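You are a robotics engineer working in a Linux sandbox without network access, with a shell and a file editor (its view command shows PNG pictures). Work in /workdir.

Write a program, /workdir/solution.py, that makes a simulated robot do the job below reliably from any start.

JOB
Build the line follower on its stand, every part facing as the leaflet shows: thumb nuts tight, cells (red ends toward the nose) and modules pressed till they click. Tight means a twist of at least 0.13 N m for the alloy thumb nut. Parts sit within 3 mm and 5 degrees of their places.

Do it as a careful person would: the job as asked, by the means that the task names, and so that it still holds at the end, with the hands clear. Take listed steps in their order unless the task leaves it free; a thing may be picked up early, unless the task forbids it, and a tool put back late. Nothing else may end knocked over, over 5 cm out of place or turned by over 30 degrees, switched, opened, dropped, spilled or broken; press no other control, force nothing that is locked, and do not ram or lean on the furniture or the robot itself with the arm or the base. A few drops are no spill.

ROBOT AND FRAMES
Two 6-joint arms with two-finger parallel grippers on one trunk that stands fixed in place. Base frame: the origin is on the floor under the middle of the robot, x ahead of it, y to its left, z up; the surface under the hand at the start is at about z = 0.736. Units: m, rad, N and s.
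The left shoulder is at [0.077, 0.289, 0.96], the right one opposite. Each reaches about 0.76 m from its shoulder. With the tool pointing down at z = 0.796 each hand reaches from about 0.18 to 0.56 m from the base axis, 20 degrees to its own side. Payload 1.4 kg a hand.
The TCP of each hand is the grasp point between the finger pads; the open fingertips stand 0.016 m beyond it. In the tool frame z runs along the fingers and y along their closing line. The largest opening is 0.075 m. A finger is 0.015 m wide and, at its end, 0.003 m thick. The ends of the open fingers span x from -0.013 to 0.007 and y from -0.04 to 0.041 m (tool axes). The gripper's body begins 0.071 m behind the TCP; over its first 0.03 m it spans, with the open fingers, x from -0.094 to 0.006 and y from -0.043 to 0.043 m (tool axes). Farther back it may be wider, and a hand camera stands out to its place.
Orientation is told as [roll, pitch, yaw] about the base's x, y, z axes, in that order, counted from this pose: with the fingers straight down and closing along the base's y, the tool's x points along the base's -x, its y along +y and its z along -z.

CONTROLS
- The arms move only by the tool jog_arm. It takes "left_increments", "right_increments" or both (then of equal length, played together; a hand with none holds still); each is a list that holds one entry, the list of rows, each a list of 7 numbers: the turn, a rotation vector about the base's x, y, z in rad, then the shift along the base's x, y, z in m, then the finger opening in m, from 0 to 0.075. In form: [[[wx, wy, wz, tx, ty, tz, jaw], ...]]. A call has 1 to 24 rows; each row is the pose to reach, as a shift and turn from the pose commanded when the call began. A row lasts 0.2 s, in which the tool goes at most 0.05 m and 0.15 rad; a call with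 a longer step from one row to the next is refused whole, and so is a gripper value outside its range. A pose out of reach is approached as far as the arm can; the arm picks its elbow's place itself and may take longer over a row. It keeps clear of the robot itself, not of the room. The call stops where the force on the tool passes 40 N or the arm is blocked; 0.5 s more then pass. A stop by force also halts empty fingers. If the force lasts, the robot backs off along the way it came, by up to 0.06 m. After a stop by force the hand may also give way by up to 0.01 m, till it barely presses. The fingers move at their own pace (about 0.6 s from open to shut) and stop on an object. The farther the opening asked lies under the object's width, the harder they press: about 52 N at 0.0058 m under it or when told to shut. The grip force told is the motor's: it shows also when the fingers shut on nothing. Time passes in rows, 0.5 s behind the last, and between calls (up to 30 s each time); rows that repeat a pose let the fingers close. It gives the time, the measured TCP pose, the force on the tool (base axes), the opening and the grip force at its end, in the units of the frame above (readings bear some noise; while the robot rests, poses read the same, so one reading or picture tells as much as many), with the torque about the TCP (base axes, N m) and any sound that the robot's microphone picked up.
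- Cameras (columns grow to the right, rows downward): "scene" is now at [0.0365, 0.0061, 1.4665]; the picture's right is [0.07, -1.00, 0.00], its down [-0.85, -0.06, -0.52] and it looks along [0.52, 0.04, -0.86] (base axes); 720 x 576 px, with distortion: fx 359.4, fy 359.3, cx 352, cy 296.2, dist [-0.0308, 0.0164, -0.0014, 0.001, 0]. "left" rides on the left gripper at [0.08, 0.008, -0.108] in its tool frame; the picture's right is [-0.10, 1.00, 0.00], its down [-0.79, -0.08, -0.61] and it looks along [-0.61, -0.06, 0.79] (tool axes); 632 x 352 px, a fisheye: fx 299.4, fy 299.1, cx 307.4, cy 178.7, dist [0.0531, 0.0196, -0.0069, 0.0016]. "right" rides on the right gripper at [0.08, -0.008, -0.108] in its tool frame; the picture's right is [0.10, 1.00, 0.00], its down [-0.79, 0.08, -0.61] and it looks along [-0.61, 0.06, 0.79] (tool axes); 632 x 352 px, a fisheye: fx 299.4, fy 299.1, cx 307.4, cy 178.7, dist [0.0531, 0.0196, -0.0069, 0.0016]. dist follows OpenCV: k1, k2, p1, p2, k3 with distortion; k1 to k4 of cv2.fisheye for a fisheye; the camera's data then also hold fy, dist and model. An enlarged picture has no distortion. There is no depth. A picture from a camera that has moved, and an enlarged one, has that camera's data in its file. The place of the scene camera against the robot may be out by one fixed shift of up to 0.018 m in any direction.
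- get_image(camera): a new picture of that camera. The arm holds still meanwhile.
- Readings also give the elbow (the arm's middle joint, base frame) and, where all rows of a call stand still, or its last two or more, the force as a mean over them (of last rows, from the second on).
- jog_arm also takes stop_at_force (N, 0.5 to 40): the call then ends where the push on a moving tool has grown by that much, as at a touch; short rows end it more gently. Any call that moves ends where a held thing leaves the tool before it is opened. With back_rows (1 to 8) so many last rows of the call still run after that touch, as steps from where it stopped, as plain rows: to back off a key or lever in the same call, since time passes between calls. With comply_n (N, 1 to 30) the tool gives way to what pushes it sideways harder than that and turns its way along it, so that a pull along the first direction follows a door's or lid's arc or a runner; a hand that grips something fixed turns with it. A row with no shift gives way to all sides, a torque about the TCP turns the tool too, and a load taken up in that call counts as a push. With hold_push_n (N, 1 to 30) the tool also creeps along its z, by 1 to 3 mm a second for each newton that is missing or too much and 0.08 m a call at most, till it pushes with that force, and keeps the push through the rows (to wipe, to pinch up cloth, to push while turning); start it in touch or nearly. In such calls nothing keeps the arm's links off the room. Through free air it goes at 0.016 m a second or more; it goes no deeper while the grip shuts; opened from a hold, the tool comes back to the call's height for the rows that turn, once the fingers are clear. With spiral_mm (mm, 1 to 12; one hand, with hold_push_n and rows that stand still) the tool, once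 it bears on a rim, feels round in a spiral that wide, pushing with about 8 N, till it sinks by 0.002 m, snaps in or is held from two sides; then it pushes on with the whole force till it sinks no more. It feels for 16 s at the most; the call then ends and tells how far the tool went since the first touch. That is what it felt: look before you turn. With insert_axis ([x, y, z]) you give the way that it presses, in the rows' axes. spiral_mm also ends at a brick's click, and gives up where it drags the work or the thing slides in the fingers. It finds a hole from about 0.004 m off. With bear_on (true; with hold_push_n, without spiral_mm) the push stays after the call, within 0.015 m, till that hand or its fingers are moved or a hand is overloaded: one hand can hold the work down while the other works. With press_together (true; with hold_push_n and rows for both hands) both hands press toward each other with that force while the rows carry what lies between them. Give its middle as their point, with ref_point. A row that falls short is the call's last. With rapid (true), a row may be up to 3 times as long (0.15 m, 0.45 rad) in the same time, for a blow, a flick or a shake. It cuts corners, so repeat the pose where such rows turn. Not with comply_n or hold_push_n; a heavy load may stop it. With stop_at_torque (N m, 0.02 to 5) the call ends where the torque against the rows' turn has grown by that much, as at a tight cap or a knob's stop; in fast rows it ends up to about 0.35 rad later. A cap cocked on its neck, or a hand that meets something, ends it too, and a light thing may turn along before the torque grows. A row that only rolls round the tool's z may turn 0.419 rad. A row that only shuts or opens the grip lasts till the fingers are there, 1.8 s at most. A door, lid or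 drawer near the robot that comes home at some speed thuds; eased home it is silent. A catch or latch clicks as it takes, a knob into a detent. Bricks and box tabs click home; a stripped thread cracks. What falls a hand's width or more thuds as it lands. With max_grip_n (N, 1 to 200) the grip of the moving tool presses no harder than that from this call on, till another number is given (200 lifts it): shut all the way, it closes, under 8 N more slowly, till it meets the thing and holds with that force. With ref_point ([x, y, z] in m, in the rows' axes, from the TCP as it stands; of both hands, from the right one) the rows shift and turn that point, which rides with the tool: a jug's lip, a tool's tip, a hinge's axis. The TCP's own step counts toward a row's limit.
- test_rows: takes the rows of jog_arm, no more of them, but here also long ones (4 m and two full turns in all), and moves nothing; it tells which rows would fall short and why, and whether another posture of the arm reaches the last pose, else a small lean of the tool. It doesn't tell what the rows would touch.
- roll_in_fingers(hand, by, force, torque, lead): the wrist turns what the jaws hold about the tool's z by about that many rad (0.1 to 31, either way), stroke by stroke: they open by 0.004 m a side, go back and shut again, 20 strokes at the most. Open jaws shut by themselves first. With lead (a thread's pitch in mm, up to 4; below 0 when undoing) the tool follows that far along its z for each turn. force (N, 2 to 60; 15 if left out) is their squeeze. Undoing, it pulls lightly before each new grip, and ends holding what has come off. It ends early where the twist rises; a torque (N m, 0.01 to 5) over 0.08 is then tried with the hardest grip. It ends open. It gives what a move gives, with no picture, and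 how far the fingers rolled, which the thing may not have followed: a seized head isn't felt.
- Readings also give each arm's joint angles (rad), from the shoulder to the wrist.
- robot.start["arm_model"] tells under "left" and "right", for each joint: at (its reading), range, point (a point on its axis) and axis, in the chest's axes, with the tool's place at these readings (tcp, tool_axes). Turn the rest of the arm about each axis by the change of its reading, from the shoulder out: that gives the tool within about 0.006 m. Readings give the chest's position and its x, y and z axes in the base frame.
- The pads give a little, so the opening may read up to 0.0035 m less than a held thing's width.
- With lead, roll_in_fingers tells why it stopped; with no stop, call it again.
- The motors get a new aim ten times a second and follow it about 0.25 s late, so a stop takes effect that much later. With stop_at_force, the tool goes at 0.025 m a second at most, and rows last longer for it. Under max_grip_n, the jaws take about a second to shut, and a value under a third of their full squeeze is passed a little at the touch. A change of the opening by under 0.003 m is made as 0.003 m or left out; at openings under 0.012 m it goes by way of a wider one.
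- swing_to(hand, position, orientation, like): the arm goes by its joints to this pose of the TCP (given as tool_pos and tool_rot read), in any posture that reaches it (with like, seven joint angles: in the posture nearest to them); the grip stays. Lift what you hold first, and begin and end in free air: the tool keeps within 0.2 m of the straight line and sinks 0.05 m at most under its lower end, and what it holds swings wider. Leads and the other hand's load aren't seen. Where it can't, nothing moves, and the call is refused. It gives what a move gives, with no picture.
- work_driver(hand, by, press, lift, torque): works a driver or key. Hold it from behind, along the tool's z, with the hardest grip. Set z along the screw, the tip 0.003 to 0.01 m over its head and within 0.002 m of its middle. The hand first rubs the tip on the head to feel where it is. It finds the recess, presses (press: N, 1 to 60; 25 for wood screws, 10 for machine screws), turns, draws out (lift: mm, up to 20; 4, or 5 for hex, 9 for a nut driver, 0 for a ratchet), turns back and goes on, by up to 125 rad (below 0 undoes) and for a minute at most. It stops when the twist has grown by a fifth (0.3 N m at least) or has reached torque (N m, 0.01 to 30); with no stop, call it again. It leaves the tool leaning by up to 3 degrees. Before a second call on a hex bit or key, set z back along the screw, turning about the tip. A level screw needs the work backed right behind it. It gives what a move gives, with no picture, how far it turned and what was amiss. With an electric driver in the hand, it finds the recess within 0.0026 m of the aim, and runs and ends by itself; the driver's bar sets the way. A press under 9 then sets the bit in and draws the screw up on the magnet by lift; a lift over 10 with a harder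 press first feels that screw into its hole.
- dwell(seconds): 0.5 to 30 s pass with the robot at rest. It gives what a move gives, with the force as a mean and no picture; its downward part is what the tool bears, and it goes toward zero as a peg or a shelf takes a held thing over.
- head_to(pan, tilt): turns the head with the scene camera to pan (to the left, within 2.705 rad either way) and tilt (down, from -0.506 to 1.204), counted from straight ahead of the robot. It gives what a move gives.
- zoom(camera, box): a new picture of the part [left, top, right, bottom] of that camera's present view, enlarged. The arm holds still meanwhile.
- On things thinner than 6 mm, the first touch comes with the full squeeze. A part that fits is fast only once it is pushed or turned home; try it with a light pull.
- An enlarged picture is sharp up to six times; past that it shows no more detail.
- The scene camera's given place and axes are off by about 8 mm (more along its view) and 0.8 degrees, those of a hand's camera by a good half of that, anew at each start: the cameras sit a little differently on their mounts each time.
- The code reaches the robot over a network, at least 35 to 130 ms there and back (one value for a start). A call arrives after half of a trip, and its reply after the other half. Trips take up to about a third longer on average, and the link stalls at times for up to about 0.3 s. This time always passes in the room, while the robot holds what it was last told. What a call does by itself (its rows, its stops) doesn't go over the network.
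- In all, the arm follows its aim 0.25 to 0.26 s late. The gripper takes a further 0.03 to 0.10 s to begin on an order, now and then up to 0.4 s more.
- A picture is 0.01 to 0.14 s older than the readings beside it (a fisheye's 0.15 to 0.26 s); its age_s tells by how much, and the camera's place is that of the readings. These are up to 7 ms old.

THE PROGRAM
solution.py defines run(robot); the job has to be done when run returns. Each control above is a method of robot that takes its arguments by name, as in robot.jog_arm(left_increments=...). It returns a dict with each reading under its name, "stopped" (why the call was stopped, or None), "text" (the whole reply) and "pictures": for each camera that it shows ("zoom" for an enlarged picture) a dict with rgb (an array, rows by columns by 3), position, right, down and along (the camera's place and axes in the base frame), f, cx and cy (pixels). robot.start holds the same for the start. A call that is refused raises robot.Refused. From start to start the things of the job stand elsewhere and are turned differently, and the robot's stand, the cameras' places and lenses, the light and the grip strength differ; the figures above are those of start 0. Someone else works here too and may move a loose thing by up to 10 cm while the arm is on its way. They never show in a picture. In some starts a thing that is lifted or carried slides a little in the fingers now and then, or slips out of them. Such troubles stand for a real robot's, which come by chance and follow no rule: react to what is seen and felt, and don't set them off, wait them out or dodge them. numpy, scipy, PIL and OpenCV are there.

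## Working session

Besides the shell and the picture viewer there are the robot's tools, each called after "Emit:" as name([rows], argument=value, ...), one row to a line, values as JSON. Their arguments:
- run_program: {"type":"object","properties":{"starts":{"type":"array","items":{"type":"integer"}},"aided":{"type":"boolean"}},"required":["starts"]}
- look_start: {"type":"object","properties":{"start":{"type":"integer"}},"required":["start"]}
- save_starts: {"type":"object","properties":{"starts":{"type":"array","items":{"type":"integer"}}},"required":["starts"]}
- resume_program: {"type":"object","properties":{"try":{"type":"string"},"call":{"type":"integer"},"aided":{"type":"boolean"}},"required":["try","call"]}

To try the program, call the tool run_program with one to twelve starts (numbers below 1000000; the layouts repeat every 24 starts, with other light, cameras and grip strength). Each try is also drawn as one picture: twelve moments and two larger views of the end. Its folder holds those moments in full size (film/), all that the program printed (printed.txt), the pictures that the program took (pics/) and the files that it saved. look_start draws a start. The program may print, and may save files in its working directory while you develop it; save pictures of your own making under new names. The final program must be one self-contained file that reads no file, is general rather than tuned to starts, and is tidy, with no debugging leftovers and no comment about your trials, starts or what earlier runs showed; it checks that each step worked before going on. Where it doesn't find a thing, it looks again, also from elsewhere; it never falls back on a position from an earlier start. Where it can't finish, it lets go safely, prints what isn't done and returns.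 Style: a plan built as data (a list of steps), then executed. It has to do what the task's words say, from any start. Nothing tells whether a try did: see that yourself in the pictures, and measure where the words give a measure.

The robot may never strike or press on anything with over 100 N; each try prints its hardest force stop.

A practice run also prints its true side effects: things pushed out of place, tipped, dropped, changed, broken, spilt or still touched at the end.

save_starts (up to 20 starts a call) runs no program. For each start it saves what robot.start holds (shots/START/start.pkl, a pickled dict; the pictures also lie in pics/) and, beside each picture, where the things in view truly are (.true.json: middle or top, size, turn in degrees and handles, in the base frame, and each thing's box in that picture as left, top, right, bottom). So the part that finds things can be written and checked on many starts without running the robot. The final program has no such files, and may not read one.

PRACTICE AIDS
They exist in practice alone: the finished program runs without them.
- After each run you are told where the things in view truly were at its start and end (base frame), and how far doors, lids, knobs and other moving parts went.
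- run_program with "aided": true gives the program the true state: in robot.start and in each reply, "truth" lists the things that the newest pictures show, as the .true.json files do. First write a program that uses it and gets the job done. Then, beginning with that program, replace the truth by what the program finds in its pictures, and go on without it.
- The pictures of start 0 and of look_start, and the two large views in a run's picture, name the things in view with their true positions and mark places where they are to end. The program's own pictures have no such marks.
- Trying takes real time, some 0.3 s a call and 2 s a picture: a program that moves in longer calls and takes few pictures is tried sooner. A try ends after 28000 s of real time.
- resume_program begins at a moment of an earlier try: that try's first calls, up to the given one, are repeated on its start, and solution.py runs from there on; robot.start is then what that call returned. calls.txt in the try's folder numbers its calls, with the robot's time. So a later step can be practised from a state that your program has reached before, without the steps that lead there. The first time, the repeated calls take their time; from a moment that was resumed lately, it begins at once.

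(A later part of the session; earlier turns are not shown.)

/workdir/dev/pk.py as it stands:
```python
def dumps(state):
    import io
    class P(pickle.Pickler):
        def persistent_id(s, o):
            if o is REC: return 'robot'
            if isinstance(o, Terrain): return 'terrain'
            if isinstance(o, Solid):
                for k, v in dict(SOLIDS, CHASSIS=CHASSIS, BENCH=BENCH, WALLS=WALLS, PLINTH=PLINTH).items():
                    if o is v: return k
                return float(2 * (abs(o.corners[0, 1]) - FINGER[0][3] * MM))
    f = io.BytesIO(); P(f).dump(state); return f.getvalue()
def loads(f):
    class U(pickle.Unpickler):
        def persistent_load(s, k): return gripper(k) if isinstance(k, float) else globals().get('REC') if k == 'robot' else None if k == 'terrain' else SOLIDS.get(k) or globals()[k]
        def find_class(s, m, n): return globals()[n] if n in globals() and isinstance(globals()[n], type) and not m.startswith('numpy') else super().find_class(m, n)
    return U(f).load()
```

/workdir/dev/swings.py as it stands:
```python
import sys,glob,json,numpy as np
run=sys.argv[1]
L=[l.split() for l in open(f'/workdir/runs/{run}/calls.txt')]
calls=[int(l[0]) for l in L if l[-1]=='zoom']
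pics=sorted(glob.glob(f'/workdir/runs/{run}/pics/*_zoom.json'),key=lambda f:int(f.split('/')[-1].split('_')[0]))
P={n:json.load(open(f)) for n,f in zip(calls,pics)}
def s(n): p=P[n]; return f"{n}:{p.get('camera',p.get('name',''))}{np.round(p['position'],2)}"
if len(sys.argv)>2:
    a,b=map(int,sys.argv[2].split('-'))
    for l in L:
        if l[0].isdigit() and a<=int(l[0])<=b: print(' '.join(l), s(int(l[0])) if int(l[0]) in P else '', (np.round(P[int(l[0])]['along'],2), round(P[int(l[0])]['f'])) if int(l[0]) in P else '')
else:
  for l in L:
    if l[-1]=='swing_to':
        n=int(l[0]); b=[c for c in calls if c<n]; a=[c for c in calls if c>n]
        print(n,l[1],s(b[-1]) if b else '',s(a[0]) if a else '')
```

View /workdir/pics/m1.png

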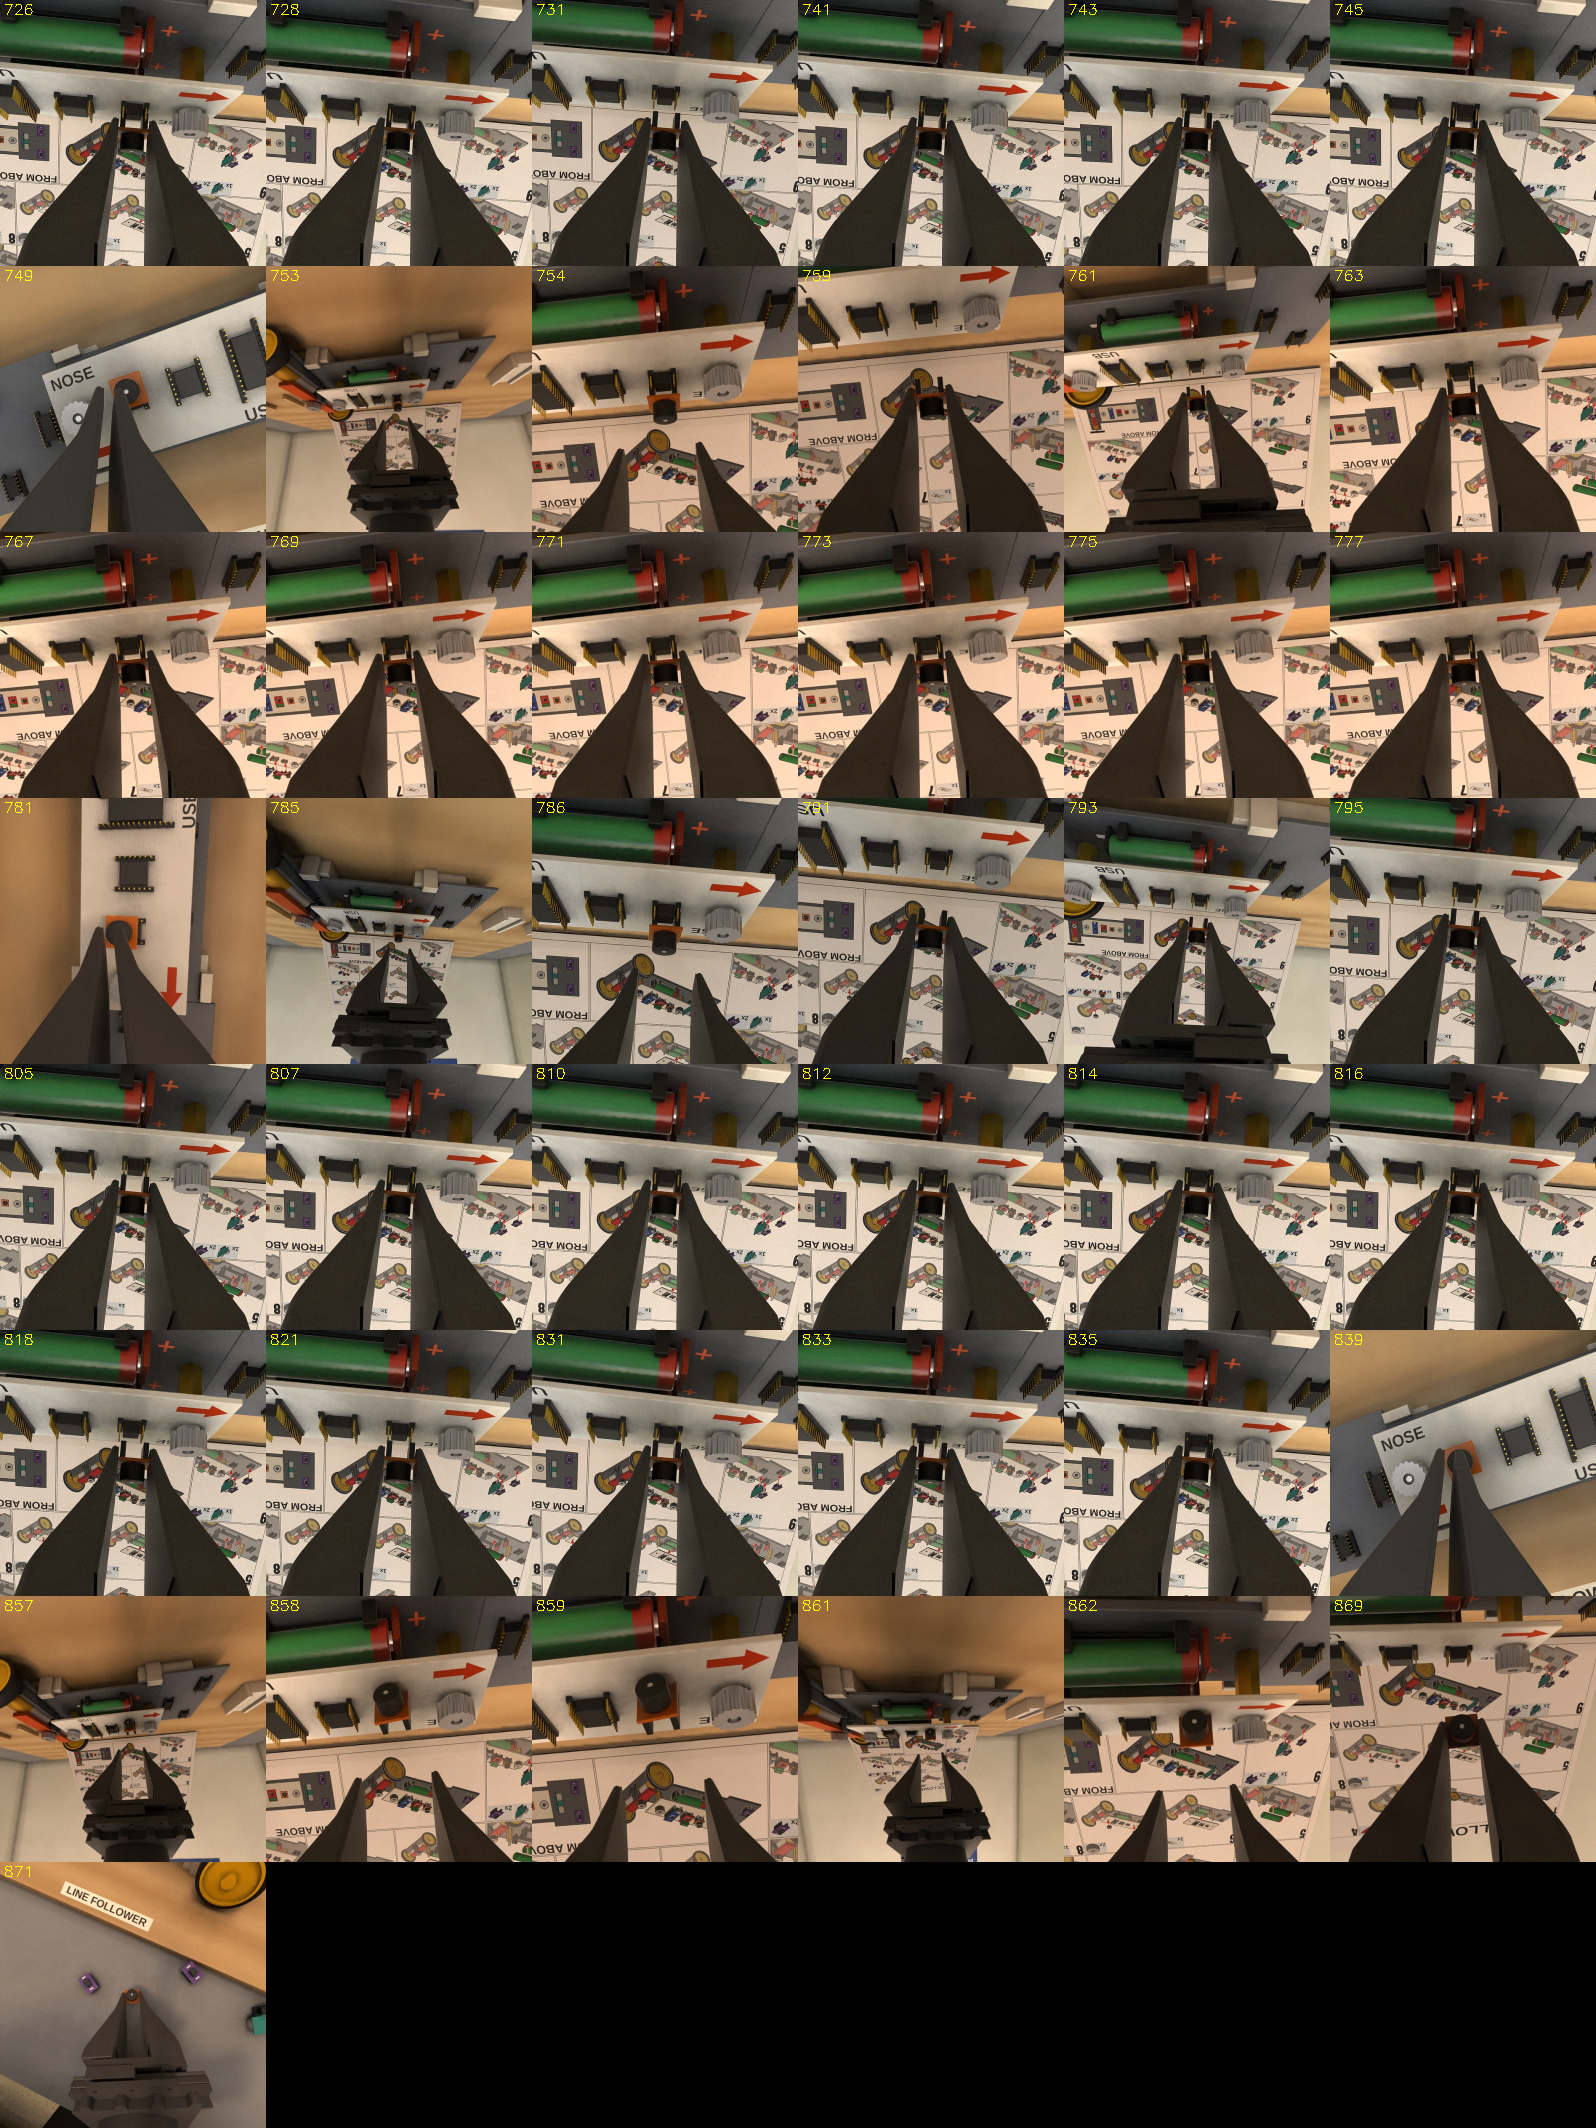

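```bash
cd /workdir; python dev/swings.py 077_start203 690-735 | awk '{printf "%s | ", $0}'; echo; grep -l prodded runs/*/log.txt | while read f; do echo $f; grep -E "STEP|prodded" $f | grep -B1 prodded | cut -c1-130; done | tail -70; cat dev/src/f_eye.py | sed -n 1,200p
```

```text
690 1338.4 s jog_arm   | 691 1339.6 s jog_arm   | 692 1340.8 s jog_arm   | 693 1341.9 s jog_arm   | 694 1342.9 s jog_arm   | 695 1344.3 s jog_arm   | 696 1344.8 s zoom 696:[ 0.44 -0.11  0.94] (array([ 0.84,  0.22, -0.5 ]), 735) | 697 1348.0 s jog_arm   | 698 1348.5 s zoom 698:[ 0.52 -0.08  1.01] (array([ 0.37, -0.13, -0.92]), 564) | 699 1360.3 s jog_arm   | 700 1360.8 s zoom 700:[ 0.39 -0.48  0.83] (array([ 0.99, -0.  , -0.16]), 234) | 701 1361.1 s zoom 701:[ 0.39 -0.48  0.83] (array([ 0.99, -0.  , -0.16]), 853) | 702 1363.4 s jog_arm   | 703 1364.6 s jog_arm   | 704 1365.8 s jog_arm   | 705 1367.1 s jog_arm   | 706 1368.3 s jog_arm   | 707 1369.5 s jog_arm   | 708 1371.0 s jog_arm   | 709 1371.6 s zoom 709:[ 0.39 -0.48  0.83] (array([ 0.99,  0.01, -0.17]), 676) | 710 1375.6 s jog_arm   | 711 1376.1 s zoom 711:[0.43 0.03 0.89] (array([ 0.98, -0.12, -0.18]), 436) | 712 1377.9 s jog_arm   | 713 1379.3 s jog_arm   | 714 1379.8 s zoom 714:[0.43 0.03 0.89] (array([ 0.97, -0.13, -0.22]), 671) | 715 1381.2 s jog_arm   | 716 1382.6 s jog_arm   | 717 1383.1 s zoom 717:[0.43 0.03 0.88] (array([ 0.96, -0.13, -0.23]), 671) | 718 1384.5 s jog_arm   | 719 1388.0 s jog_arm   | 720 1388.5 s zoom 720:[0.43 0.03 0.87] (array([ 0.98, -0.13, -0.17]), 670) | 721 1392.5 s jog_arm   | 722 1393.0 s zoom 722:[0.43 0.03 0.87] (array([ 0.98, -0.13, -0.17]), 670) | 723 1397.3 s jog_arm   | 724 1397.8 s zoom 724:[0.43 0.03 0.87] (array([ 0.98, -0.13, -0.17]), 670) | 725 1402.2 s jog_arm   | 726 1402.8 s zoom 726:[0.43 0.03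 0.87] (array([ 0.98, -0.13, -0.18]), 670) | 727 1407.4 s jog_arm   | 728 1407.9 s zoom 728:[0.43 0.03 0.87] (array([ 0.97, -0.13, -0.19]), 670) | 729 1409.5 s jog_arm   | 730 1410.9 s jog_arm   | 731 1411.4 s zoom 731:[0.43 0.03 0.88] (array([ 0.97, -0.14, -0.19]), 670) | 732 1412.8 s jog_arm   | 733 1414.1 s jog_arm   | 734 1415.3 s jog_arm   | 735 1416.5 s jog_arm   | 
[800 1636s]   prodded 20 1 [ 0.11 -0.16  0.15  0.74  1.24  0.27] [-1.2  -0.72  1.69]
[801 1639s]   prodded 27 1 [ 0.13 -0.15  0.16  0.7   1.31  0.33] [-1.  -0.3  0.4]
[803 1640s] === STEP 12 range sensor
[863 1746s]   prodded 20 0 [ 0.19 -0.47 -0.24  2.82  0.33  0.27] [ 1.81  1.89 -0.27]
[864 1748s]   prodded 27 0 [ 0.29 -0.84 -0.27  4.07  0.42 -0.06] [0.91 0.48 0.81]
[865 1751s]   prodded 33 0 [ 0.36 -1.15 -0.28  5.16  1.27 -0.22] [ 0.09 -1.5  -0.03]
[866 1754s]   prodded 33 1 [ 0.21 -0.84 -0.28  4.21  0.7  -1.2 ] [0.01 0.37 1.71]
[868 1756s] === STEP 13 far line sensor
[890 1784s]   prodded 20 1 [-0.25  0.15  0.03 -0.6  -1.1  -2.69] [-0.72 -2.67 -1.05]
[891 1787s]   prodded 27 1 [-0.3   0.15  0.03 -0.58 -0.93 -2.71] [-0.42 -2.5   0.35]
[893 1788s] === STEP 14 near line sensor
[936 1861s]   prodded 20 0 [-0.25 -0.01 -0.07  0.1  -0.82 -0.12] [-0.01 -1.72  0.77]
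[937 1863s]   prodded 27 1 [-0.35  0.04 -0.07  0.04 -0.52 -1.2 ] [-0.21 -1.83  1.56]
[938 1866s]   prodded 33 1 [-0.34  0.04 -0.07  0.05 -0.45 -1.21] [-0.61 -1.73  1.77]
runs/050_start72/log.txt
[603 1142s] === STEP 12 range sensor
[656 1233s]   prodded 20 0 [-0.2  -0.26 -0.11  1.3  -0.81  0.29] [-1.84 -0.78 -0.11]
[657 1236s]   prodded 27 0 [-0.11 -0.36 -0.14  1.53 -0.61  0.23] [0.85 0.92 0.71]
[658 1238s]   prodded 33 0 [-0.08 -0.67 -0.14  1.95 -1.13  0.42] [ 0.25 -1.1   0.79]
[659 1240s]   prodded 33 0 [-0.   -0.75 -0.14  1.84 -1.34  0.41] [-1.16 -0.95  0.29]
runs/050_start73/log.txt
[566 1016s] === STEP 10 driver
[606 1084s]   prodded 20 1 [-0.23  0.02  0.1  -0.18 -0.87 -2.19] [ 0.19 -1.18 -0.82]
[607 1087s]   prodded 27 1 [-0.23  0.02  0.1  -0.28 -0.74 -2.18] [-0.55  0.66  0.31]
runs/050_start75/log.txt
[657 1242s] === STEP 10 driver
[680 1278s]   prodded 20 0 [-0.04 -0.1  -0.02  0.05  0.19 -0.14] [ 0.45 -3.98  0.21]
[681 1282s]   prodded 27 1 [-0.41 -0.31 -0.02  0.34  0.02 -1.43] [0.36 1.58 0.79]
[682 1285s]   prodded 33 1 [-0.55 -0.45 -0.02  0.54  0.16 -1.42] [ 0.56 -0.21  2.4 ]
runs/050_start78/log.txt
[618 1110s] === STEP 10 driver
[666 1193s]   prodded 20 0 [ 0.25  0.23  0.33 -1.28  1.14 -1.02] [2.95 2.64 1.72]
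[667 1196s]   prodded 27 1 [ 0.23  0.08  0.24 -0.78  1.12 -1.99] [-1.82 -1.35 -0.11]
[668 1200s]   prodded 33 1 [ 0.01  0.2   0.29 -1.08  1.51 -2.03] [ 1.04  0.41 -0.1 ]
runs/050_start88/log.txt
[308 584s] === STEP 5 near cell
[401 727s]   prodded 20 1 [-1.24 -0.21  0.2  -0.5  -3.22 -5.13] [ 2.67 -2.37 -1.33]
[402 730s]   prodded 27 1 [-1.93 -0.37  0.26  0.01 -5.25 -7.01] [ 1.64 -0.46 -0.41]
--
[633 1180s] === STEP 10 driver
[666 1234s]   prodded 20 0 [ 0.08  0.04  0.08  0.34 -0.2   0.13] [-3.55  3.1   0.84]
[667 1238s]   prodded 27 0 [ 0.18  0.16  0.09  0.88 -0.67  0.16] [-0.76  0.65  0.51]
[668 1242s]   prodded 33 0 [ 0.07  0.03  0.08  0.67 -0.49  0.22] [ 2.41 -1.63  0.48]
[669 1245s]   prodded 33 0 [ 0.11  0.11  0.05  0.43 -0.3   0.24] [ 1.58 -2.53  1.07]
runs/050_start89/log.txt
[625 1171s] === STEP 10 driver
[654 1213s]   prodded 20 0 [ 0.06 -0.25  0.4  -1.44  0.88 -0.25] [ 0.37 -0.58  0.79]
[655 1216s]   prodded 27 0 [-0.05 -0.32  0.4  -1.46  0.91 -0.35] [ 0.07 -1.4  -0.23]
[656 1219s]   prodded 33 0 [-0.12 -0.37  0.4  -1.52  0.96  0.97] [ 2.52 -3.29 -1.38]
[657 1222s]   prodded 33 0 [-0.63 -0.62  0.41  0.11 -1.82 -0.83] [ 1.49 -1.5  -1.24]
runs/050_start93/log.txt
[593 1100s] === STEP 10 driver
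[639 1181s]   prodded 20 1 [-0.44  0.2  -0.   -0.54 -0.67 -2.25] [-2.47 -3.56 -0.85]
[640 1184s]   prodded 27 1 [-0.41  0.18 -0.   -0.41 -0.48 -2.27] [1.34 1.55 1.12]
runs/068_start13/log.txt
[750 1422s] === STEP 14 near line sensor
[906 1682s]   prodded 19 0 [-0.55  0.18 -0.19 -0.23 -1.9  -5.19] [ 1.19  4.13 -0.35]
[907 1686s]   prodded 26 0 [-0.53  0.18 -0.19 -0.09 -1.62 -5.58] [-1.91 -3.64 -1.24]
[908 1690s]   prodded 31 0 [-0.62  0.22 -0.19  0.05 -1.35 -5.51] [-2.28 -4.34 -0.54]
[909 1694s]   prodded 35 0 [-0.58  0.18 -0.11  0.09 -1.26 -5.38] [2.62 3.18 0.62]
[910 1698s]   prodded 37 1 [-0.21 -0.01 -0.12  0.95  0.38 -5.28] [-0.54 -1.41 -1.42]
runs/071_start5/log.txt
[933 1880s] === STEP 13 far line sensor
[1055 2085s]   prodded 19 0 [-0.    0.1  -0.02  0.69 -0.04 -0.29] [1.13 4.33 1.15]
[1056 2088s]   prodded 26 1 [-0.12  0.13 -0.02  0.59 -0.49 -1.07] [-0.03 -0.49 -1.11]
[1057 2091s]   prodded 31 1 [-0.21  0.15 -0.02  0.46 -1.11 -1.18] [-0.15 -2.87 -1.74]
runs/074_start16/log.txt
[471 1120s] === STEP 4 far cell
[592 1302s]   prodded 19 1 [-0.31 -0.25  0.32 -0.01 -0.19 -1.39] [-1.31  2.66  1.83]
[593 1306s]   prodded 26 1 [-0.57 -0.4   0.39  0.01 -0.46 -1.35] [-1.69  1.14  2.11]
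# ----------------------------------------------------------------------------
# Finding the board, and a hand with its camera
# ----------------------------------------------------------------------------

BOARD_HEIGHT = 0.75
SETTLING = 0.4


def fit_board(picture):
    """The pose of the board in the base frame, from a picture of the scene camera, and how well it fits."""
    camera = camera_pose(picture)
    ahead = frame(rot_z(-90 * DEG), (0.52, 0, BOARD_HEIGHT))
    view = View(picture, inverse(ahead) @ camera)
    bodies = [(BENCH, np.eye(4)), (CHASSIS, np.eye(4))] + [(SOLIDS[kind], pose) for kind, pose in RESTS]
    pixels = view.project(np.mgrid[-0.5:0.5:45j, -0.2:0.38:26j, 0:0:1j].reshape(3, -1).T)
    depth, colour, owner, _ = trace(view, bodies, pixels)
    points = apply(view.pose, view.rays(pixels) * depth[:, None])[owner >= 0]
    emphasis = np.array([0.35, 1, 1], np.float32)
    expected = tones(colour[owner >= 0] ** 2, 110) * emphasis
    expected -= expected.mean(0)
    image = tones(view.smooth(view.f / 200), view.level) * emphasis

    def agreement(placed):
        at = view.project(placed).astype(np.float32)
        shown = view.inside(at)[..., None]
        seen = cv2.remap(image, at, None, cv2.INTER_NEAREST)
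        seen = (seen - np.sum(seen * shown, axis=1, keepdims=True) / (shown.sum(1, keepdims=True) + 1)) * shown
        return np.sum(seen * expected, axis=(1, 2)) / np.sqrt(np.sum(seen ** 2, axis=(1, 2)) + 1e-6)

    guesses, places = [], np.mgrid[-0.3:0.3:41j, -0.15:0.15:21j, 0:0:1j].reshape(3, -1).T
    for yaw in np.arange(-30, 31, 2.5) * DEG:
        score = np.concatenate([agreement(points @ rot_z(yaw).T + row[:, None]) for row in np.split(places, 41)])
        guesses.append((score.max(), frame(rot_z(yaw), places[score.argmax()])))
    prior = stiffness(np.array([1, 1, 5]) * DEG, 0.02)
    fits = []
    for _, guess in sorted(guesses, key=lambda item: -item[0])[:3]:
        fit = fit_edges([view], shifted(bodies, guess), [], guess[:3, 3], prior,
                        (0.03 * view.f, 0.015 * view.f, 5, 3))
        fits.append((fit.match, ahead @ fit.motion @ guess))
    match, board = max(fits, key=lambda item: item[0])
    return frame(rot_z(np.arctan2(board[1, 0], board[0, 0])), (*board[:2, 3], BOARD_HEIGHT)), match


def find_board(robot):
    """Look for the board with the scene camera, and if it does not show well, again with the head turned."""
    height, width, _ = robot.start["pictures"]["scene"]["rgb"].shape
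    fits = []
    for pan in (None, 0.0, 0.3, -0.3):
        if pan is not None:
            robot.head_to(pan=pan, tilt=0.95)
            time.sleep(SETTLING)
        fits.append(fit_board(robot.zoom(camera="scene", box=[0, 0, width, height])["pictures"]["zoom"]))
        board, match = max(fits, key=lambda item: item[1])
        say('board', match, '')  #D
        if match > 0.42:
            break
    if match < 0.3:
        raise Trouble("the board with the kit is not to be seen")
    return board


def fit_fingers(view, opening, prior):
    """Correct the pose of a view, given in the tool's frame, by the fingers that it shows."""
    fingers, scale, fits = gripper(opening), view.f / 500, []
    for nearer in (0, 7, -7, 14, -14):
        start = shift(*(-nearer * MM * view.pose[:3, 2]))
        for _, turn in search_shift(view, [(fingers, start)], [], 50 * scale, count=2):
            fits.append(fit_edges([view], [(fingers, np.eye(4))], [], view.pose[:3, 3], prior,
                                  (24 * scale, 16 * scale, 8 * scale, 4, 3), turn @ start, spacing=4))
        if max(fit.match for fit in fits) > 0.75:
            break
    return max(fits, key=lambda fit: fit.match)


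class Hand(Arm):
    """An arm with its camera, with what it holds and with the poses in which it came to grief."""

    def __init__(self, robot, hand, board):
        super().__init__(robot, hand, board)
        lens = robot.start["pictures"][hand]
        self.focal = np.array([[lens["f"], 0, lens["cx"]], [0, lens["fy"], lens["cy"]], [0, 0, 1]])
        self.distortion = np.array(lens["dist"], float)
        self.frame_size = np.array(lens["rgb"].shape[1::-1])
        self.told_mount = inverse(read_pose(robot.start, hand)) @ camera_pose(lens)
        self.mount = self.told_mount
        self.held, self.width, self.match = None, 0.0, 1.0
        self.hold = self.first_hold = np.eye(4)
        self.mishaps, self.oriented = (), False

    @property
    def load(self):
        """The pose of the held part."""
        return self.pose @ self.hold

    @property
    def empty(self):
        return self.gap < self.width - 0.0055

    def give_up(self):
        """The part that was held, with its last pose."""
        part, self.held, self.weight = self.held, None, 0.0
        part.pose = self.load
        return part

    def send(self, aims, jaws=None, **options):
        reply = super().send(aims, jaws, **options)
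        if self.held and self.empty:
            raise Trouble(f"the {self.held.kind} slipped out of the fingers")
        return reply

    @property
    def camera(self):
        return self.pose @ self.mount

    def picture(self, direction, half):
        """An enlarged picture round a direction of the camera, with this half of its angle."""
        rays = np.array([[direction[:2] / max(direction[2], 0.02), (np.tan(half), 0)]])
        middle, side = cv2.fisheye.distortPoints(rays, self.focal, self.distortion)[0]
        reach = (side[0] - self.focal[0, 2], 10)
        box = np.clip([middle - reach, middle + reach], [(0, 0), (40, 20)], self.frame_size - [(40, 20), (0, 0)])
        if not self.rested:
            time.sleep(SETTLING)
            self.rested = True
        reply = self.robot.zoom(camera=self.hand, box=box.ravel().tolist())
        keep(self, reply)  #D
        picture = reply["pictures"]["zoom"]
        self.listen(reply)
        self.take_pose(camera_pose(picture) @ inverse(self.told_mount))
        return picture

    def view(self, point, width):
        """A view of at least this width round a point."""
        direction = apply(inverse(self.camera), point)
        beyond = max(0.0, np.arctan2(abs(direction[1]), direction[2]) - 0.52)
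        half = np.clip(beyond + np.arctan(width / 2 / norm(direction)), 0.2, 0.92)
        return View(self.picture(direction, half), self.camera)

    def bodies(self, tool=None):
        tool = self.pose if tool is None else tool
        return [(gripper(self.gap), tool)] + ([(self.held.solid, tool @ self.hold)] if self.held else [])

    def learn_mount(self):
        """Find where the camera sits on the hand from pictures of the fingers."""
        prior, self.calibration.sightings = stiffness(0.7 * DEG, 5 * MM), []
        for opening, half in ((OPEN, 0.5), (0.02, 0.38)):
            if abs(self.gap - opening) > 0.002:
                self.grip(opening)
            picture = self.picture(apply(inverse(self.mount), np.array([0, 0, -0.008])), half)
            fit = fit_fingers(View(picture, self.mount), self.gap, prior)
            if fit.match < 0.55:
                raise Trouble(f"the {self.hand} camera does not show its fingers")
            self.mount, prior = inverse(fit.motion) @ self.mount, fit.certainty / 4

    def orient(self, view, landmarks, others, trust):
        """Correct a view's pose, and the arm's calibration, by things whose places are known.

        The points of an edge err together, so however many they are, they count as a few.
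        """
        pivot, doubt = self.pose[:3, 3], self.calibration.doubt(self.q)
        before = self.pose  #D
        spread = np.sqrt(np.diag(doubt))
        reach = view.f * (norm(spread[:3]) + norm(spread[3:]) / view.pose[2, 3])
        prior = np.linalg.inv(4 * doubt)

        def fitted(start, first):
            return fit_edges([view], landmarks, shifted(others, start) + self.bodies(), pivot, prior,
                             (first, 0.45 * first, 4, 3)[int(first < 12):], start, spacing=8)

        fits = [fitted(np.eye(4), np.clip(1.5 * reach, 10, 24))]
        if reach > 14 or fits[0].match < 0.55:
            variances, turns = np.linalg.eigh(doubt[:3, :3])
            steps = (doubt[:, :3] @ turns / np.sqrt(variances)).T[1:]
            rolls, guesses = np.linspace(-0.12, 0.12, 7) if reach > 0.05 * view.f else (-0.02, 0, 0.02), []
            for counts in itertools.product(*[range(-2, 3) if norm(step[:3]) > 0.03 else [0] for step in steps]):
                start = motion(counts @ steps, pivot)
                found = search_shift(view, shifted(landmarks, start), shifted(others, start) + self.bodies(),
                                     np.clip(3 * reach, 40, 80), rolls, count=3)
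                guesses += [(score, turn @ start) for score, turn in found]
            fits += [fitted(guess, 20) for _, guess in sorted(guesses, key=lambda guess: -guess[0])[:4]]
        fit = max(fits, key=lambda fit: fit.match)
        self.oriented = fit.match > 0.45 and fit.support > (12 if reach < 0.05 * view.f else 120)
        if self.oriented:
            view.pose = inverse(fit.motion) @ view.pose
            others = others + self.bodies(view.pose @ inverse(self.mount))
            fit = fit_edges([view], landmarks, others, pivot, prior / 4, (3,), spacing=6)
            scatter = (4 + fit.support / 15) * np.linalg.inv(fit.certainty)
            seen = twist_of(inverse(fit.motion) @ view.pose @ inverse(self.camera), pivot)
            view.pose = motion(doubt @ np.linalg.solve(doubt + scatter / trust, seen), pivot) @ self.camera
            self.calibration.learn(self.q, view.pose @ inverse(self.mount), scatter)
        say('  look', fit.match, int(fit.support), fmt(difference(self.pose, before)))  #D
```

```bash
cd /workdir; cat dev/src/k_handle.py
```

```text
# ----------------------------------------------------------------------------
# Picking up and putting down
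# ----------------------------------------------------------------------------

HOVER = 0.03
PROD = 0.004
RAKING = 0.04
OVERHANG = 0.004
TIP = np.array([0, 0, 0.014])


def backed(tool, distance):
    """A pose of the tool, drawn back in the plane of its fingers and as steeply as may be."""
    closing = tool[:3, 1]
    return shift(*(distance * unit(UP - closing * closing[2]))) @ tool


def nearest_likeness(kind, pose, reference):
    """Of the poses in which a part looks the same, the one that is turned least from another."""
    likenesses = pose @ SYMMETRIES[kind]
    return likenesses[np.argmax(np.sum(likenesses[:, :3, :3] * reference[:3, :3], axis=(1, 2)))]


def see_held(shop, hand, view):
    """Find how a part sits in the fingers, where it may have slid or turned; false if it ought to show and does not."""
    tool, solid = view.pose @ inverse(hand.mount), hand.held.solid
    others = shop.landmarks() + shop.clutter() + [(gripper(hand.gap), tool)]
    axes, pivot = np.kron(np.eye(2), tool[:3, :3]), apply(tool, np.array([0, 0, 0.012]))

    def fitted(expected, start, spread, reaches):
        prior = axes @ stiffness(np.array([1, 3 * spread, 1]) * DEG,
                                 np.array([1.5 * spread, 0.5, 0.4 * spread]) * MM) @ axes.T
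        fit = fit_edges([view], [(solid, expected)], others, pivot, 4 * prior, reaches, start @ inverse(expected), 4)
        return fit, fit.motion @ expected

    fit, pose = fitted(tool @ hand.first_hold, tool @ hand.hold, 1, (16, 8, 4, 3))
    if fit.match < min(0.6, hand.match - 0.1):
        guesses = []
        for angle in np.array([0, -10, 10, -22, 22, -36, 36]) * DEG:
            turned = turn_about(rot(tool[:3, 1] * angle), pivot) @ tool @ hand.hold
            for score, turn in search_shift(view, [(solid, turned)], others, 0.1 * view.f):
                guesses.append((score * (1 - 0.4 * abs(angle)), shift(*(apply(turn, pivot) - pivot)) @ turned))
        starts = [guess for _, guess in sorted(guesses, key=lambda guess: -guess[0])[:3]]
        ray = unit(pivot - view.pose[:3, 3])
        starts = [shift(*(depth * MM * ray)) @ start for start in starts for depth in (0, 7, -7)]
        slid = max([(fit, pose)] + [fitted(start, start, 5, (14, 7, 4, 3)) for start in starts],
                   key=lambda item: item[0].worth)
        say('  slide search', fit.match, fit.worth, slid[0].match, slid[0].worth, fmt(axes.T @ twist_of(slid[1] @ inverse(pose), pivot)))  #D
        if slid[0].match > max(0.3, fit.match + 0.1):
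            fit, pose = slid
            hand.first_hold = inverse(tool) @ pose
    say('  held', fit.match, fmt(axes.T @ twist_of(pose @ inverse(tool @ hand.hold), pivot)))  #D
    if fit.match > 0.3:
        hand.hold, hand.match = inverse(tool) @ pose, fit.match
    snap('held', view, shop.landmarks() + hand.bodies(tool), shop.clutter())  #D
    return not 0 < fit.match <= 0.3


def view_of_held(shop, hand, width=0.0):
    return shop.look(hand, apply(hand.load, hand.held.solid.middle), max(width, 0.13, hand.held.solid.span + 0.03))


def inspect(shop, hand, width=0.0):
    """Look at a held part and at what is round it, and once more closely if it does not show."""
    if not any(see_held(shop, hand, view_of_held(shop, hand, size)) for size in (width, 0)):
        raise Trouble(f"the {hand.held.kind} does not show in the fingers")


def close_on(shop, part, start):
    """From above a part, bring the fingers round it and shut them.

    Fingers that will not go quite low enough have met the bench, and are in truth no higher than they should be.
    """
    hand, grip, width = start.hand, start.grip, start.width
    tool, friction = part.pose @ grip, hand.friction.values
    hand.approach(tool)
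    say('  at grip', fmt(difference(hand.pose, tool)))  #D
    hand.settle(tool, apply(tool, TIP), np.diag(1 / np.r_[[min(0.03, 0.5 * MM / width)] * 3, MM, MM, 0.8 * MM]), 6)
    miss = difference(hand.pose, tool)[3:]
    say('  settled', fmt(difference(hand.pose, tool)), hand.force)  #D
    if norm(miss) > 0.004:
        raise Trouble(f"the fingers do not get round the {part.kind}")
    if miss[2] > 1.5 * MM:
        tool, hand.friction.values = shift(z=miss[2] - 0.5 * MM) @ tool, friction
    hand.grip(width - 0.005 if width > 0.012 else 0, 0)
    say('  gripped', hand.gap / MM, 'of', width / MM, hand.reply[hand.hand + '_grasp_force'])  #D
    if not width - 0.0042 < hand.gap < width + 0.001 + 0.02 * abs(start.skew):
        raise Trouble(f"the fingers have missed the {part.kind}")
    in_plane = difference(inverse(hand.pose) @ tool, np.eye(4)) * [0, 1, 0, 1, 0, 1]
    hand.hold = hand.first_hold = moved(np.eye(4), in_plane) @ inverse(grip)
    hand.held, hand.width, hand.weight, hand.match = part, width, WEIGHTS.get(part.kind, 0.0), 1.0
    part.on_rest = part.on_chassis = False
    shop.parts.remove(part)


def way_out(shop, hand):
    """A short, free and level way that takes a gripped part out from under the chassis or any other raised thing."""
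    load = apply(hand.load, outer_points(hand.held.kind))
    fingers = apply(hand.pose, np.vstack([opened(np.vstack([FINGERTIPS, FINGER_ROOTS]), hand.width), HAND_OUTLINE]))
    ways = np.multiply.outer(np.arange(0, 46, 3) * MM, COMPASS)
    points = np.vstack([load, fingers]) + ways[..., None, :] + OVERHANG * UP
    covered = shop.support().height(points, 1) > points[..., 2]
    blocked = np.logical_or.accumulate(np.any(covered & ~covered[0], axis=-1))
    raised, costs = Terrain(shop.landmarks()[1:]), np.linalg.norm(ways, axis=-1)
    for margin, price in ((2, 0.05), (7, 0.01)):
        costs += price * (raised.clearance(points[..., :len(load), :], margin) < 0)
    return ways[~blocked][costs[~blocked].argmin()]


def lift(shop, hand):
    aside = way_out(shop, hand) if on_bench(hand.held) else np.zeros(3)
    if aside.any():
        say('WAY OUT', hand.held.kind, aside / MM)  #D
        hand.follow(hand.line(shift(*aside + MM * UP) @ hand.pose, 0.004))
    hand.follow(hand.line(shift(z=HOVER) @ hand.pose, 0.011))
    inspect(shop, hand)


def rake_strokes(shop, journey):
    """The ways to set the fingertips behind a part and draw it along: each one's cost, hand, first pose and way."""
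    part, terrain, support = journey.part, shop.terrain(), shop.support(journey.part)
    homeward = unit(np.array([np.clip(part.middle[0], -0.3, 0.3), -0.15, 0.01]) - part.middle)
    outline, fingers = apply(part.pose, outer_points(part.kind)), opened(np.vstack([FINGERTIPS, FINGER_ROOTS]), PROD)
    turns = np.array([rot_z(azimuth) @ rot_y(lean * DEG) @ rot_z(roll) @ TOOL_DOWN
                      for azimuth in np.arange(24) * np.pi / 12
                      for lean in (8, 25, 40, 50, 57) for roll in np.arange(12) * np.pi / 6])
    soles = np.c_[turns[:, :2, 2] * 0.015, apply(frame(turns), opened(FINGERTIPS, PROD))[..., 2].min(1)]
    for way, share in itertools.product(COMPASS, (0.35, 0.65)):
        drops = support.clearance(outline + np.outer(np.linspace(0.2, 1, 9) * RAKING, way)[:, None], 2)
        if drops.min() < -2 * MM or not (within_reach(part.middle + RAKING * way) or way @ homeward > 0):
            continue
        later = copy.copy(journey)
        later.part = Part(part.kind, shift(*RAKING * way) @ part.pose)
        worth = min(later.any_start().cost, 30 - 10 * way @ homeward) + drops.max() / MM + 8 * share
        tools = frame(turns, np.r_[part.middle[:2],
                                   np.interp(share, (0, 1), (outline[:, 2].min(), outline[:, 2].max()))] - soles)
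        for _ in range(int(part.solid.span / 0.004) + 12):
            tools[terrain.clearance(apply(tools, fingers), 3) < 0, :3, 3] -= 2 * MM * way
        stroke = np.array([shift(*step) @ tools for step in (HOVER * UP, 0 * way, RAKING / 2 * way, RAKING * way)])
        clear = ((terrain.clearance(apply(tools, fingers), 3) >= 0)
                 & (journey.terrain.clearance(apply(stroke, fingers), 3).min(0) >= 0)
                 & (terrain.clearance(apply(stroke, HAND_BODY), 7).min(0) > 0.004))
        for hand in shop.hands:
            q = hand.calibration.rough_joints(stroke)
            effort = strain(q).max(0)
            possible = clear & (effort < 1) & (plinth_clearance(hand, q).min(0) > 0)
            costs = worth + 3 * effort + 3 * turns[:, 2, 2] - 2 * np.abs(turns[:, :, 1] @ way)
            costs = np.where(possible, costs, np.inf)
            if possible.any():
                yield costs.min(), hand, tools[costs.argmin()], way


def rake(shop, journey):
    """Draw a part that cannot be gripped to where it can."""
    part, expected = journey.part, journey.part.middle
    stroke = None if part.on_rest else min(rake_strokes(shop, journey), key=lambda stroke: stroke[0], default=None)
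    if stroke is None:
        check_on(shop, shop.go_and_see(part.middle, 0.4, [hand.camera[:3, 3] for hand in shop.hands]), part)
        raise Trouble(f"there is no way to grip the {part.kind}")
    _, hand, tool, way = stroke
    say('rake', part.kind, stroke[0], hand.hand, way, 'along', tool[:3, 2], 'closing', tool[:3, 1], (apply(tool, np.array([0, 0, .015])) - part.middle) / MM)  #D
    hand.jaw = PROD
    shop.travel(hand, hand.joints(shift(z=HOVER) @ tool))
    check_on(shop, hand, part)
    if norm(part.middle - expected) < 0.005:
        tool = shift(*(part.middle - expected)) @ tool
        hand.approach(tool)
        hand.settle(tool, apply(tool, TIP), np.diag(1 / np.repeat([0.05, 1.5 * MM], 3)))
        say('  behind', fmt(difference(hand.pose, tool)), hand.force)  #D
        hand.follow(hand.line(shift(*(RAKING + 0.004) * way) @ tool, 0.004))
        say('  raked', fmt(difference(hand.pose, tool)), hand.force)  #D
        part.pose = lying(part.kind, part.pose[:3, :3], part.middle + RAKING * way, shop.support(part))
        hand.follow(hand.line(shift(*(HOVER * UP - 0.008 * way)) @ hand.pose, 0.008))


def pick_up(shop, journey):
    """Take the part of a journey from where it lies; gives the hand that holds it."""
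    part = journey.part
    for _ in range(4):
        start, expected = journey.start(), part.pose
        if not np.isfinite(start.cost):
            rake(shop, journey)
            continue
        hand, skew = start.hand, inverse(expected) @ turn_about(rot_z(start.skew), part.middle) @ expected
        grip, hand.jaw = skew @ start.grip, start.opening
        shop.travel(hand, hand.joints(backed(expected @ grip, HOVER)))
        check_on(shop, hand, part)
        part.pose = nearest_likeness(part.kind, part.pose, expected)
        change = difference(part.pose @ grip, expected @ grip)
        say('  found off by', fmt(change))  #D
        if norm(change[3:]) < 0.005 and norm(change[:3]) < 9 * DEG:
            part.pose = part.pose @ skew
            close_on(shop, part, start)
            lift(shop, hand)
            return hand
    raise Trouble(f"the {part.kind} is never where it was seen")


def let_go(shop, hand, opening):
    """Open the fingers, so that the part belongs to the bench again."""
    part = hand.give_up()
    shop.parts.append(part)
    hand.grip(opening)
    return part


def withdraw(hand):
    hand.follow(hand.line(backed(hand.pose, 0.024), 0.009))


def put_down(shop, hand, pose, opening):
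    kind, terrain = hand.held.kind, shop.support()
    shop.travel(hand, hand.joints(shift(z=0.02) @ pose @ inverse(hand.hold)))
    if not see_held(shop, hand, view_of_held(shop, hand, 0.3)):
        see_held(shop, hand, view_of_held(shop, hand))
    tool = pose @ inverse(hand.hold)
    fingers = apply(tool, opened(FINGERTIPS, [hand.width, opening]).reshape(-1, 3))
    tool = shift(z=max(0.0, -terrain.clearance(fingers))) @ tool
    hand.approach(tool)
    say('  put down', fmt(difference(hand.load, pose)), hand.force)  #D
    part = let_go(shop, hand, opening)
    part.pose = lying(kind, settled(kind, pose[:3, :3]), part.middle, terrain)
    withdraw(hand)
```

```bash
cd /workdir/dev; grep -l "pressed" *.py; cat lib.py; echo ----; cat h5.py | head -40; echo ---; cat h6.py | head -40; ls ../runs/*/log.pkl | sed 's/.*runs.//; s/_start.*//' | uniq -c | tail -22 | tr '\n' ';'; cat z2.py z3.py
```

```text
f7.py
g6.py
g7.py
h6.py
h7.py
p1.py
import glob,json,pickle,time,sys,os
for _f in sorted(glob.glob(os.environ.get('SRC','/workdir/dev/src')+'/*.py')): exec(compile(open(_f).read(),_f,'exec'))
from mont import mont
np.set_printoptions(precision=3,suppress=True,linewidth=200)
def load(f):
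    p=json.load(open(f+'.json'));p['rgb']=cv2.imread(f+'.png')[:,:,::-1].copy();return p
def campose(p):
    U,_,V=np.linalg.svd(np.c_[p['right'],p['down'],p['along']]);return frame(U@V,p['position'])
def overlay(view,bodies,others=(),scale=2,crop=None,gain=None,spacing=3,col=(0,255,0)):
    line=outline(view,list(bodies),list(others),spacing)
    gain=gain or 130/view.level
    im=cv2.resize(np.clip(view.rgb[:,:,::-1]*gain,0,255).astype('u1'),None,fx=scale,fy=scale,interpolation=cv2.INTER_CUBIC)
    for u in np.round((line.pixels+.5)*scale-.5).astype(int): im[u[1],u[0]]=col; im[u[1],min(u[0]+1,im.shape[1]-1)]=col
    if crop is True and len(line.pixels):
        c=(line.pixels.min(0)+line.pixels.max(0))/2*scale;h=(np.ptp(line.pixels,axis=0).max()/2+12)*scale
        im=cv2.getRectSubPix(im,(int(2*h),int(2*h)),(float(int(c[0]))+.5,float(int(c[1]))+.5))
    elif crop not in (None,True): im=im[int(crop[1]*scale):int(crop[3]*scale),int(crop[0]*scale):int(crop[2]*scale)]
    return im
def render(view,bodies,step=1):
    u,v=np.meshgrid(np.arange(0,view.size[0],step),np.arange(0,view.size[1],step))
    d,c,o,_=trace(view,bodies,np.c_[u.ravel(),v.ravel()].astype(float))
    return c.reshape(*u.shape,3)[:,:,::-1].astype('u1')
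def say(*a,**k):
    if os.environ.get('SAY'): print(*a)
def snap(*a,**k): pass
def fmt(d): return np.r_[d[:3] / DEG, d[3:] / MM]
exec(open('/workdir/dev/pk.py').read())
def keep(*a): pass
def checkpoint(*a): pass
IDLE_FRICTION = np.array([4.5, 6, 5, 8, 10, 10]) * 1e-3; LOAD_FRICTION=.14; SAG=np.full(6,.035)
def folder(run): return glob.glob(f'/workdir/runs/{run}' + ('' if '_' in run else '_*'))[0]
def stored(run,call):
    shop,hand,p=loads(open(f'{folder(run)}/v{call:04d}.pkl','rb'));p['rgb']=cv2.imdecode(p['rgb'],1)[:,:,::-1].copy();return shop,hand,p
def replay(run,call):
    shop,hand,p=stored(run,call);shop.bench=Terrain(shop.fixtures);shop.ground=Terrain(shop.room,shop.bench)
    class R:
        n=call
        def zoom(s,**k): s.n+=1;return dict(text='',pictures=dict(zoom=stored(run,s.n-1)[2]))
    hand.robot=R();hand.rested=True;return shop,hand
----
from lib import *
pts=finger_points(np.arange(16,0,-.1),2)
for lean in range(-40,51,5):
    R=rot_x(lean*DEG)@rot_z(np.pi/2)@TOOL_DOWN
    x,z=np.mgrid[-30:7:.1,0:16.01:.1].reshape(2,-1);S=np.array(FINGER[::-1]);ok=(x>np.interp(z,S[:,0],S[:,1]))&(x<np.interp(z,S[:,0],S[:,2]))
    P=np.c_[x,0*x,z][ok]@R.T;low=P[:,2].min();m=(P[:,2]<low+2.5);pad=m&(z[ok]<14.7)
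    print(lean,'area',m.sum()*.01,'pad',pad.sum()*.01,'len',np.ptp(P[pad,1]), 'cam z',(R@[80,0,-108])[2])
---
import glob,re,collections
H=collections.defaultdict(list)
for f in sorted(glob.glob('/workdir/runs/0[5-9]*/log.txt')):
    step=None;hand=None;n=0;got=False
    for l in open(f):
        m=re.search(r'=== STEP (\d+)',l)
        if m: step=int(m.group(1));n=0;got=False
        m=re.search(r'travel (\w+)',l)
        if m: hand=m.group(1)
        m=re.search(r'(pressed|prodded) (\d+) (\d+)',l)
        if m:
            n+=1
            if int(m.group(3)) and not got:
                got=True;H[step].append((hand[0],m.group(1)[2],int(m.group(2)),n,f.split('/')[-2]))
for s in sorted(H):
    print(s,sorted(collections.Counter((h,k,F) for h,k,F,n,r in H[s]).items()))
    print('   ',[(r,h,k,F,n) for h,k,F,n,r in H[s] if n>=4])
      1 045;      6 046;     12 047;     11 048;     12 049;     12 050;      1 051;      3 054;      1 055;      1 056;      1 057;      1 058;      1 059;      4 060;      1 063;     10 066;      8 068;      1 069;      8 071;      1 072;      1 073;      8 074;def truth_report(shop, true, kinds=None):
    o = []
    for t in REC.truth:
        k = KINDS.get(t['name'], 'other')
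        c = apply(inverse(true), np.array(t['centre'])) / MM
        if (kinds is None or k in kinds) and abs(c[0]) < 150 and abs(c[1]) < 80: o.append(f"{k[:5]} {np.round(c, 1)} y{t['yaw'] - np.degrees(np.arctan2(true[1, 0], true[0, 0])):.0f} t{t.get('tilt')}")
    say('TRUTH', *o)
def do_steps(shop, steps, tries=7):
    globals()['TRIES'] = tries
    fails = 0
    for i in steps:
        step = PLAN[i]; t0 = REC.t; c0 = REC.calls
        say('=== STEP', i, step.name)
        if attempt(shop, partial(carry_out, step=step)):
            print('FAILED at step', i); fails += 1
            if i in (0, 1, 2, 6) or fails > 2 or attempt(shop, recover): break
        if getattr(shop, 'true', None) is not None: truth_report(shop, shop.true, [step.kind, 'chassis'])
        say('done', i, round(REC.t - t0), 's', REC.calls - c0, 'calls')
        checkpoint(f'after{i}', shop)
    attempt(shop, stand_clear)
def begin(robot):
    globals()['TRIES'] = 3
    if BLOB:
        shop = restore(BLOB)
        have = [p.kind for p in shop.parts + shop.lost + [h.held for h in shop.hands if h.held]]
        shop.lost += [Part(k, None) for k in set(LOOSE) for _ in range(LOOSE.count(k) - have.count(k))]
        if any(h.held for h in shop.hands): recover(shop)
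        search(shop)
        return shop
    true = true_board(robot.start['truth']) if any(t['name'] == 'clamp bar' for t in robot.start.get('truth', [])) and any(t['name'] == 'upper deck' for t in robot.start['truth']) else None
    shop = Workshop(robot); shop.true = true
    assert not (attempt(shop, learn_mounts) or attempt(shop, find_parts))
    say('PARTS', *[f'{p.kind[:4]} {np.round(p.middle / MM)}' for p in shop.parts[4:]], 'LOST', *[p.kind for p in shop.lost])
    checkpoint('ready', shop)
    attempt(shop, bring_forward)
    checkpoint('cleared', shop)
    return shop
def experiment(robot):
    shop = begin(robot)
    do_steps(shop, [i for i, step in enumerate(PLAN) if not fitted_in(shop, step)])
```

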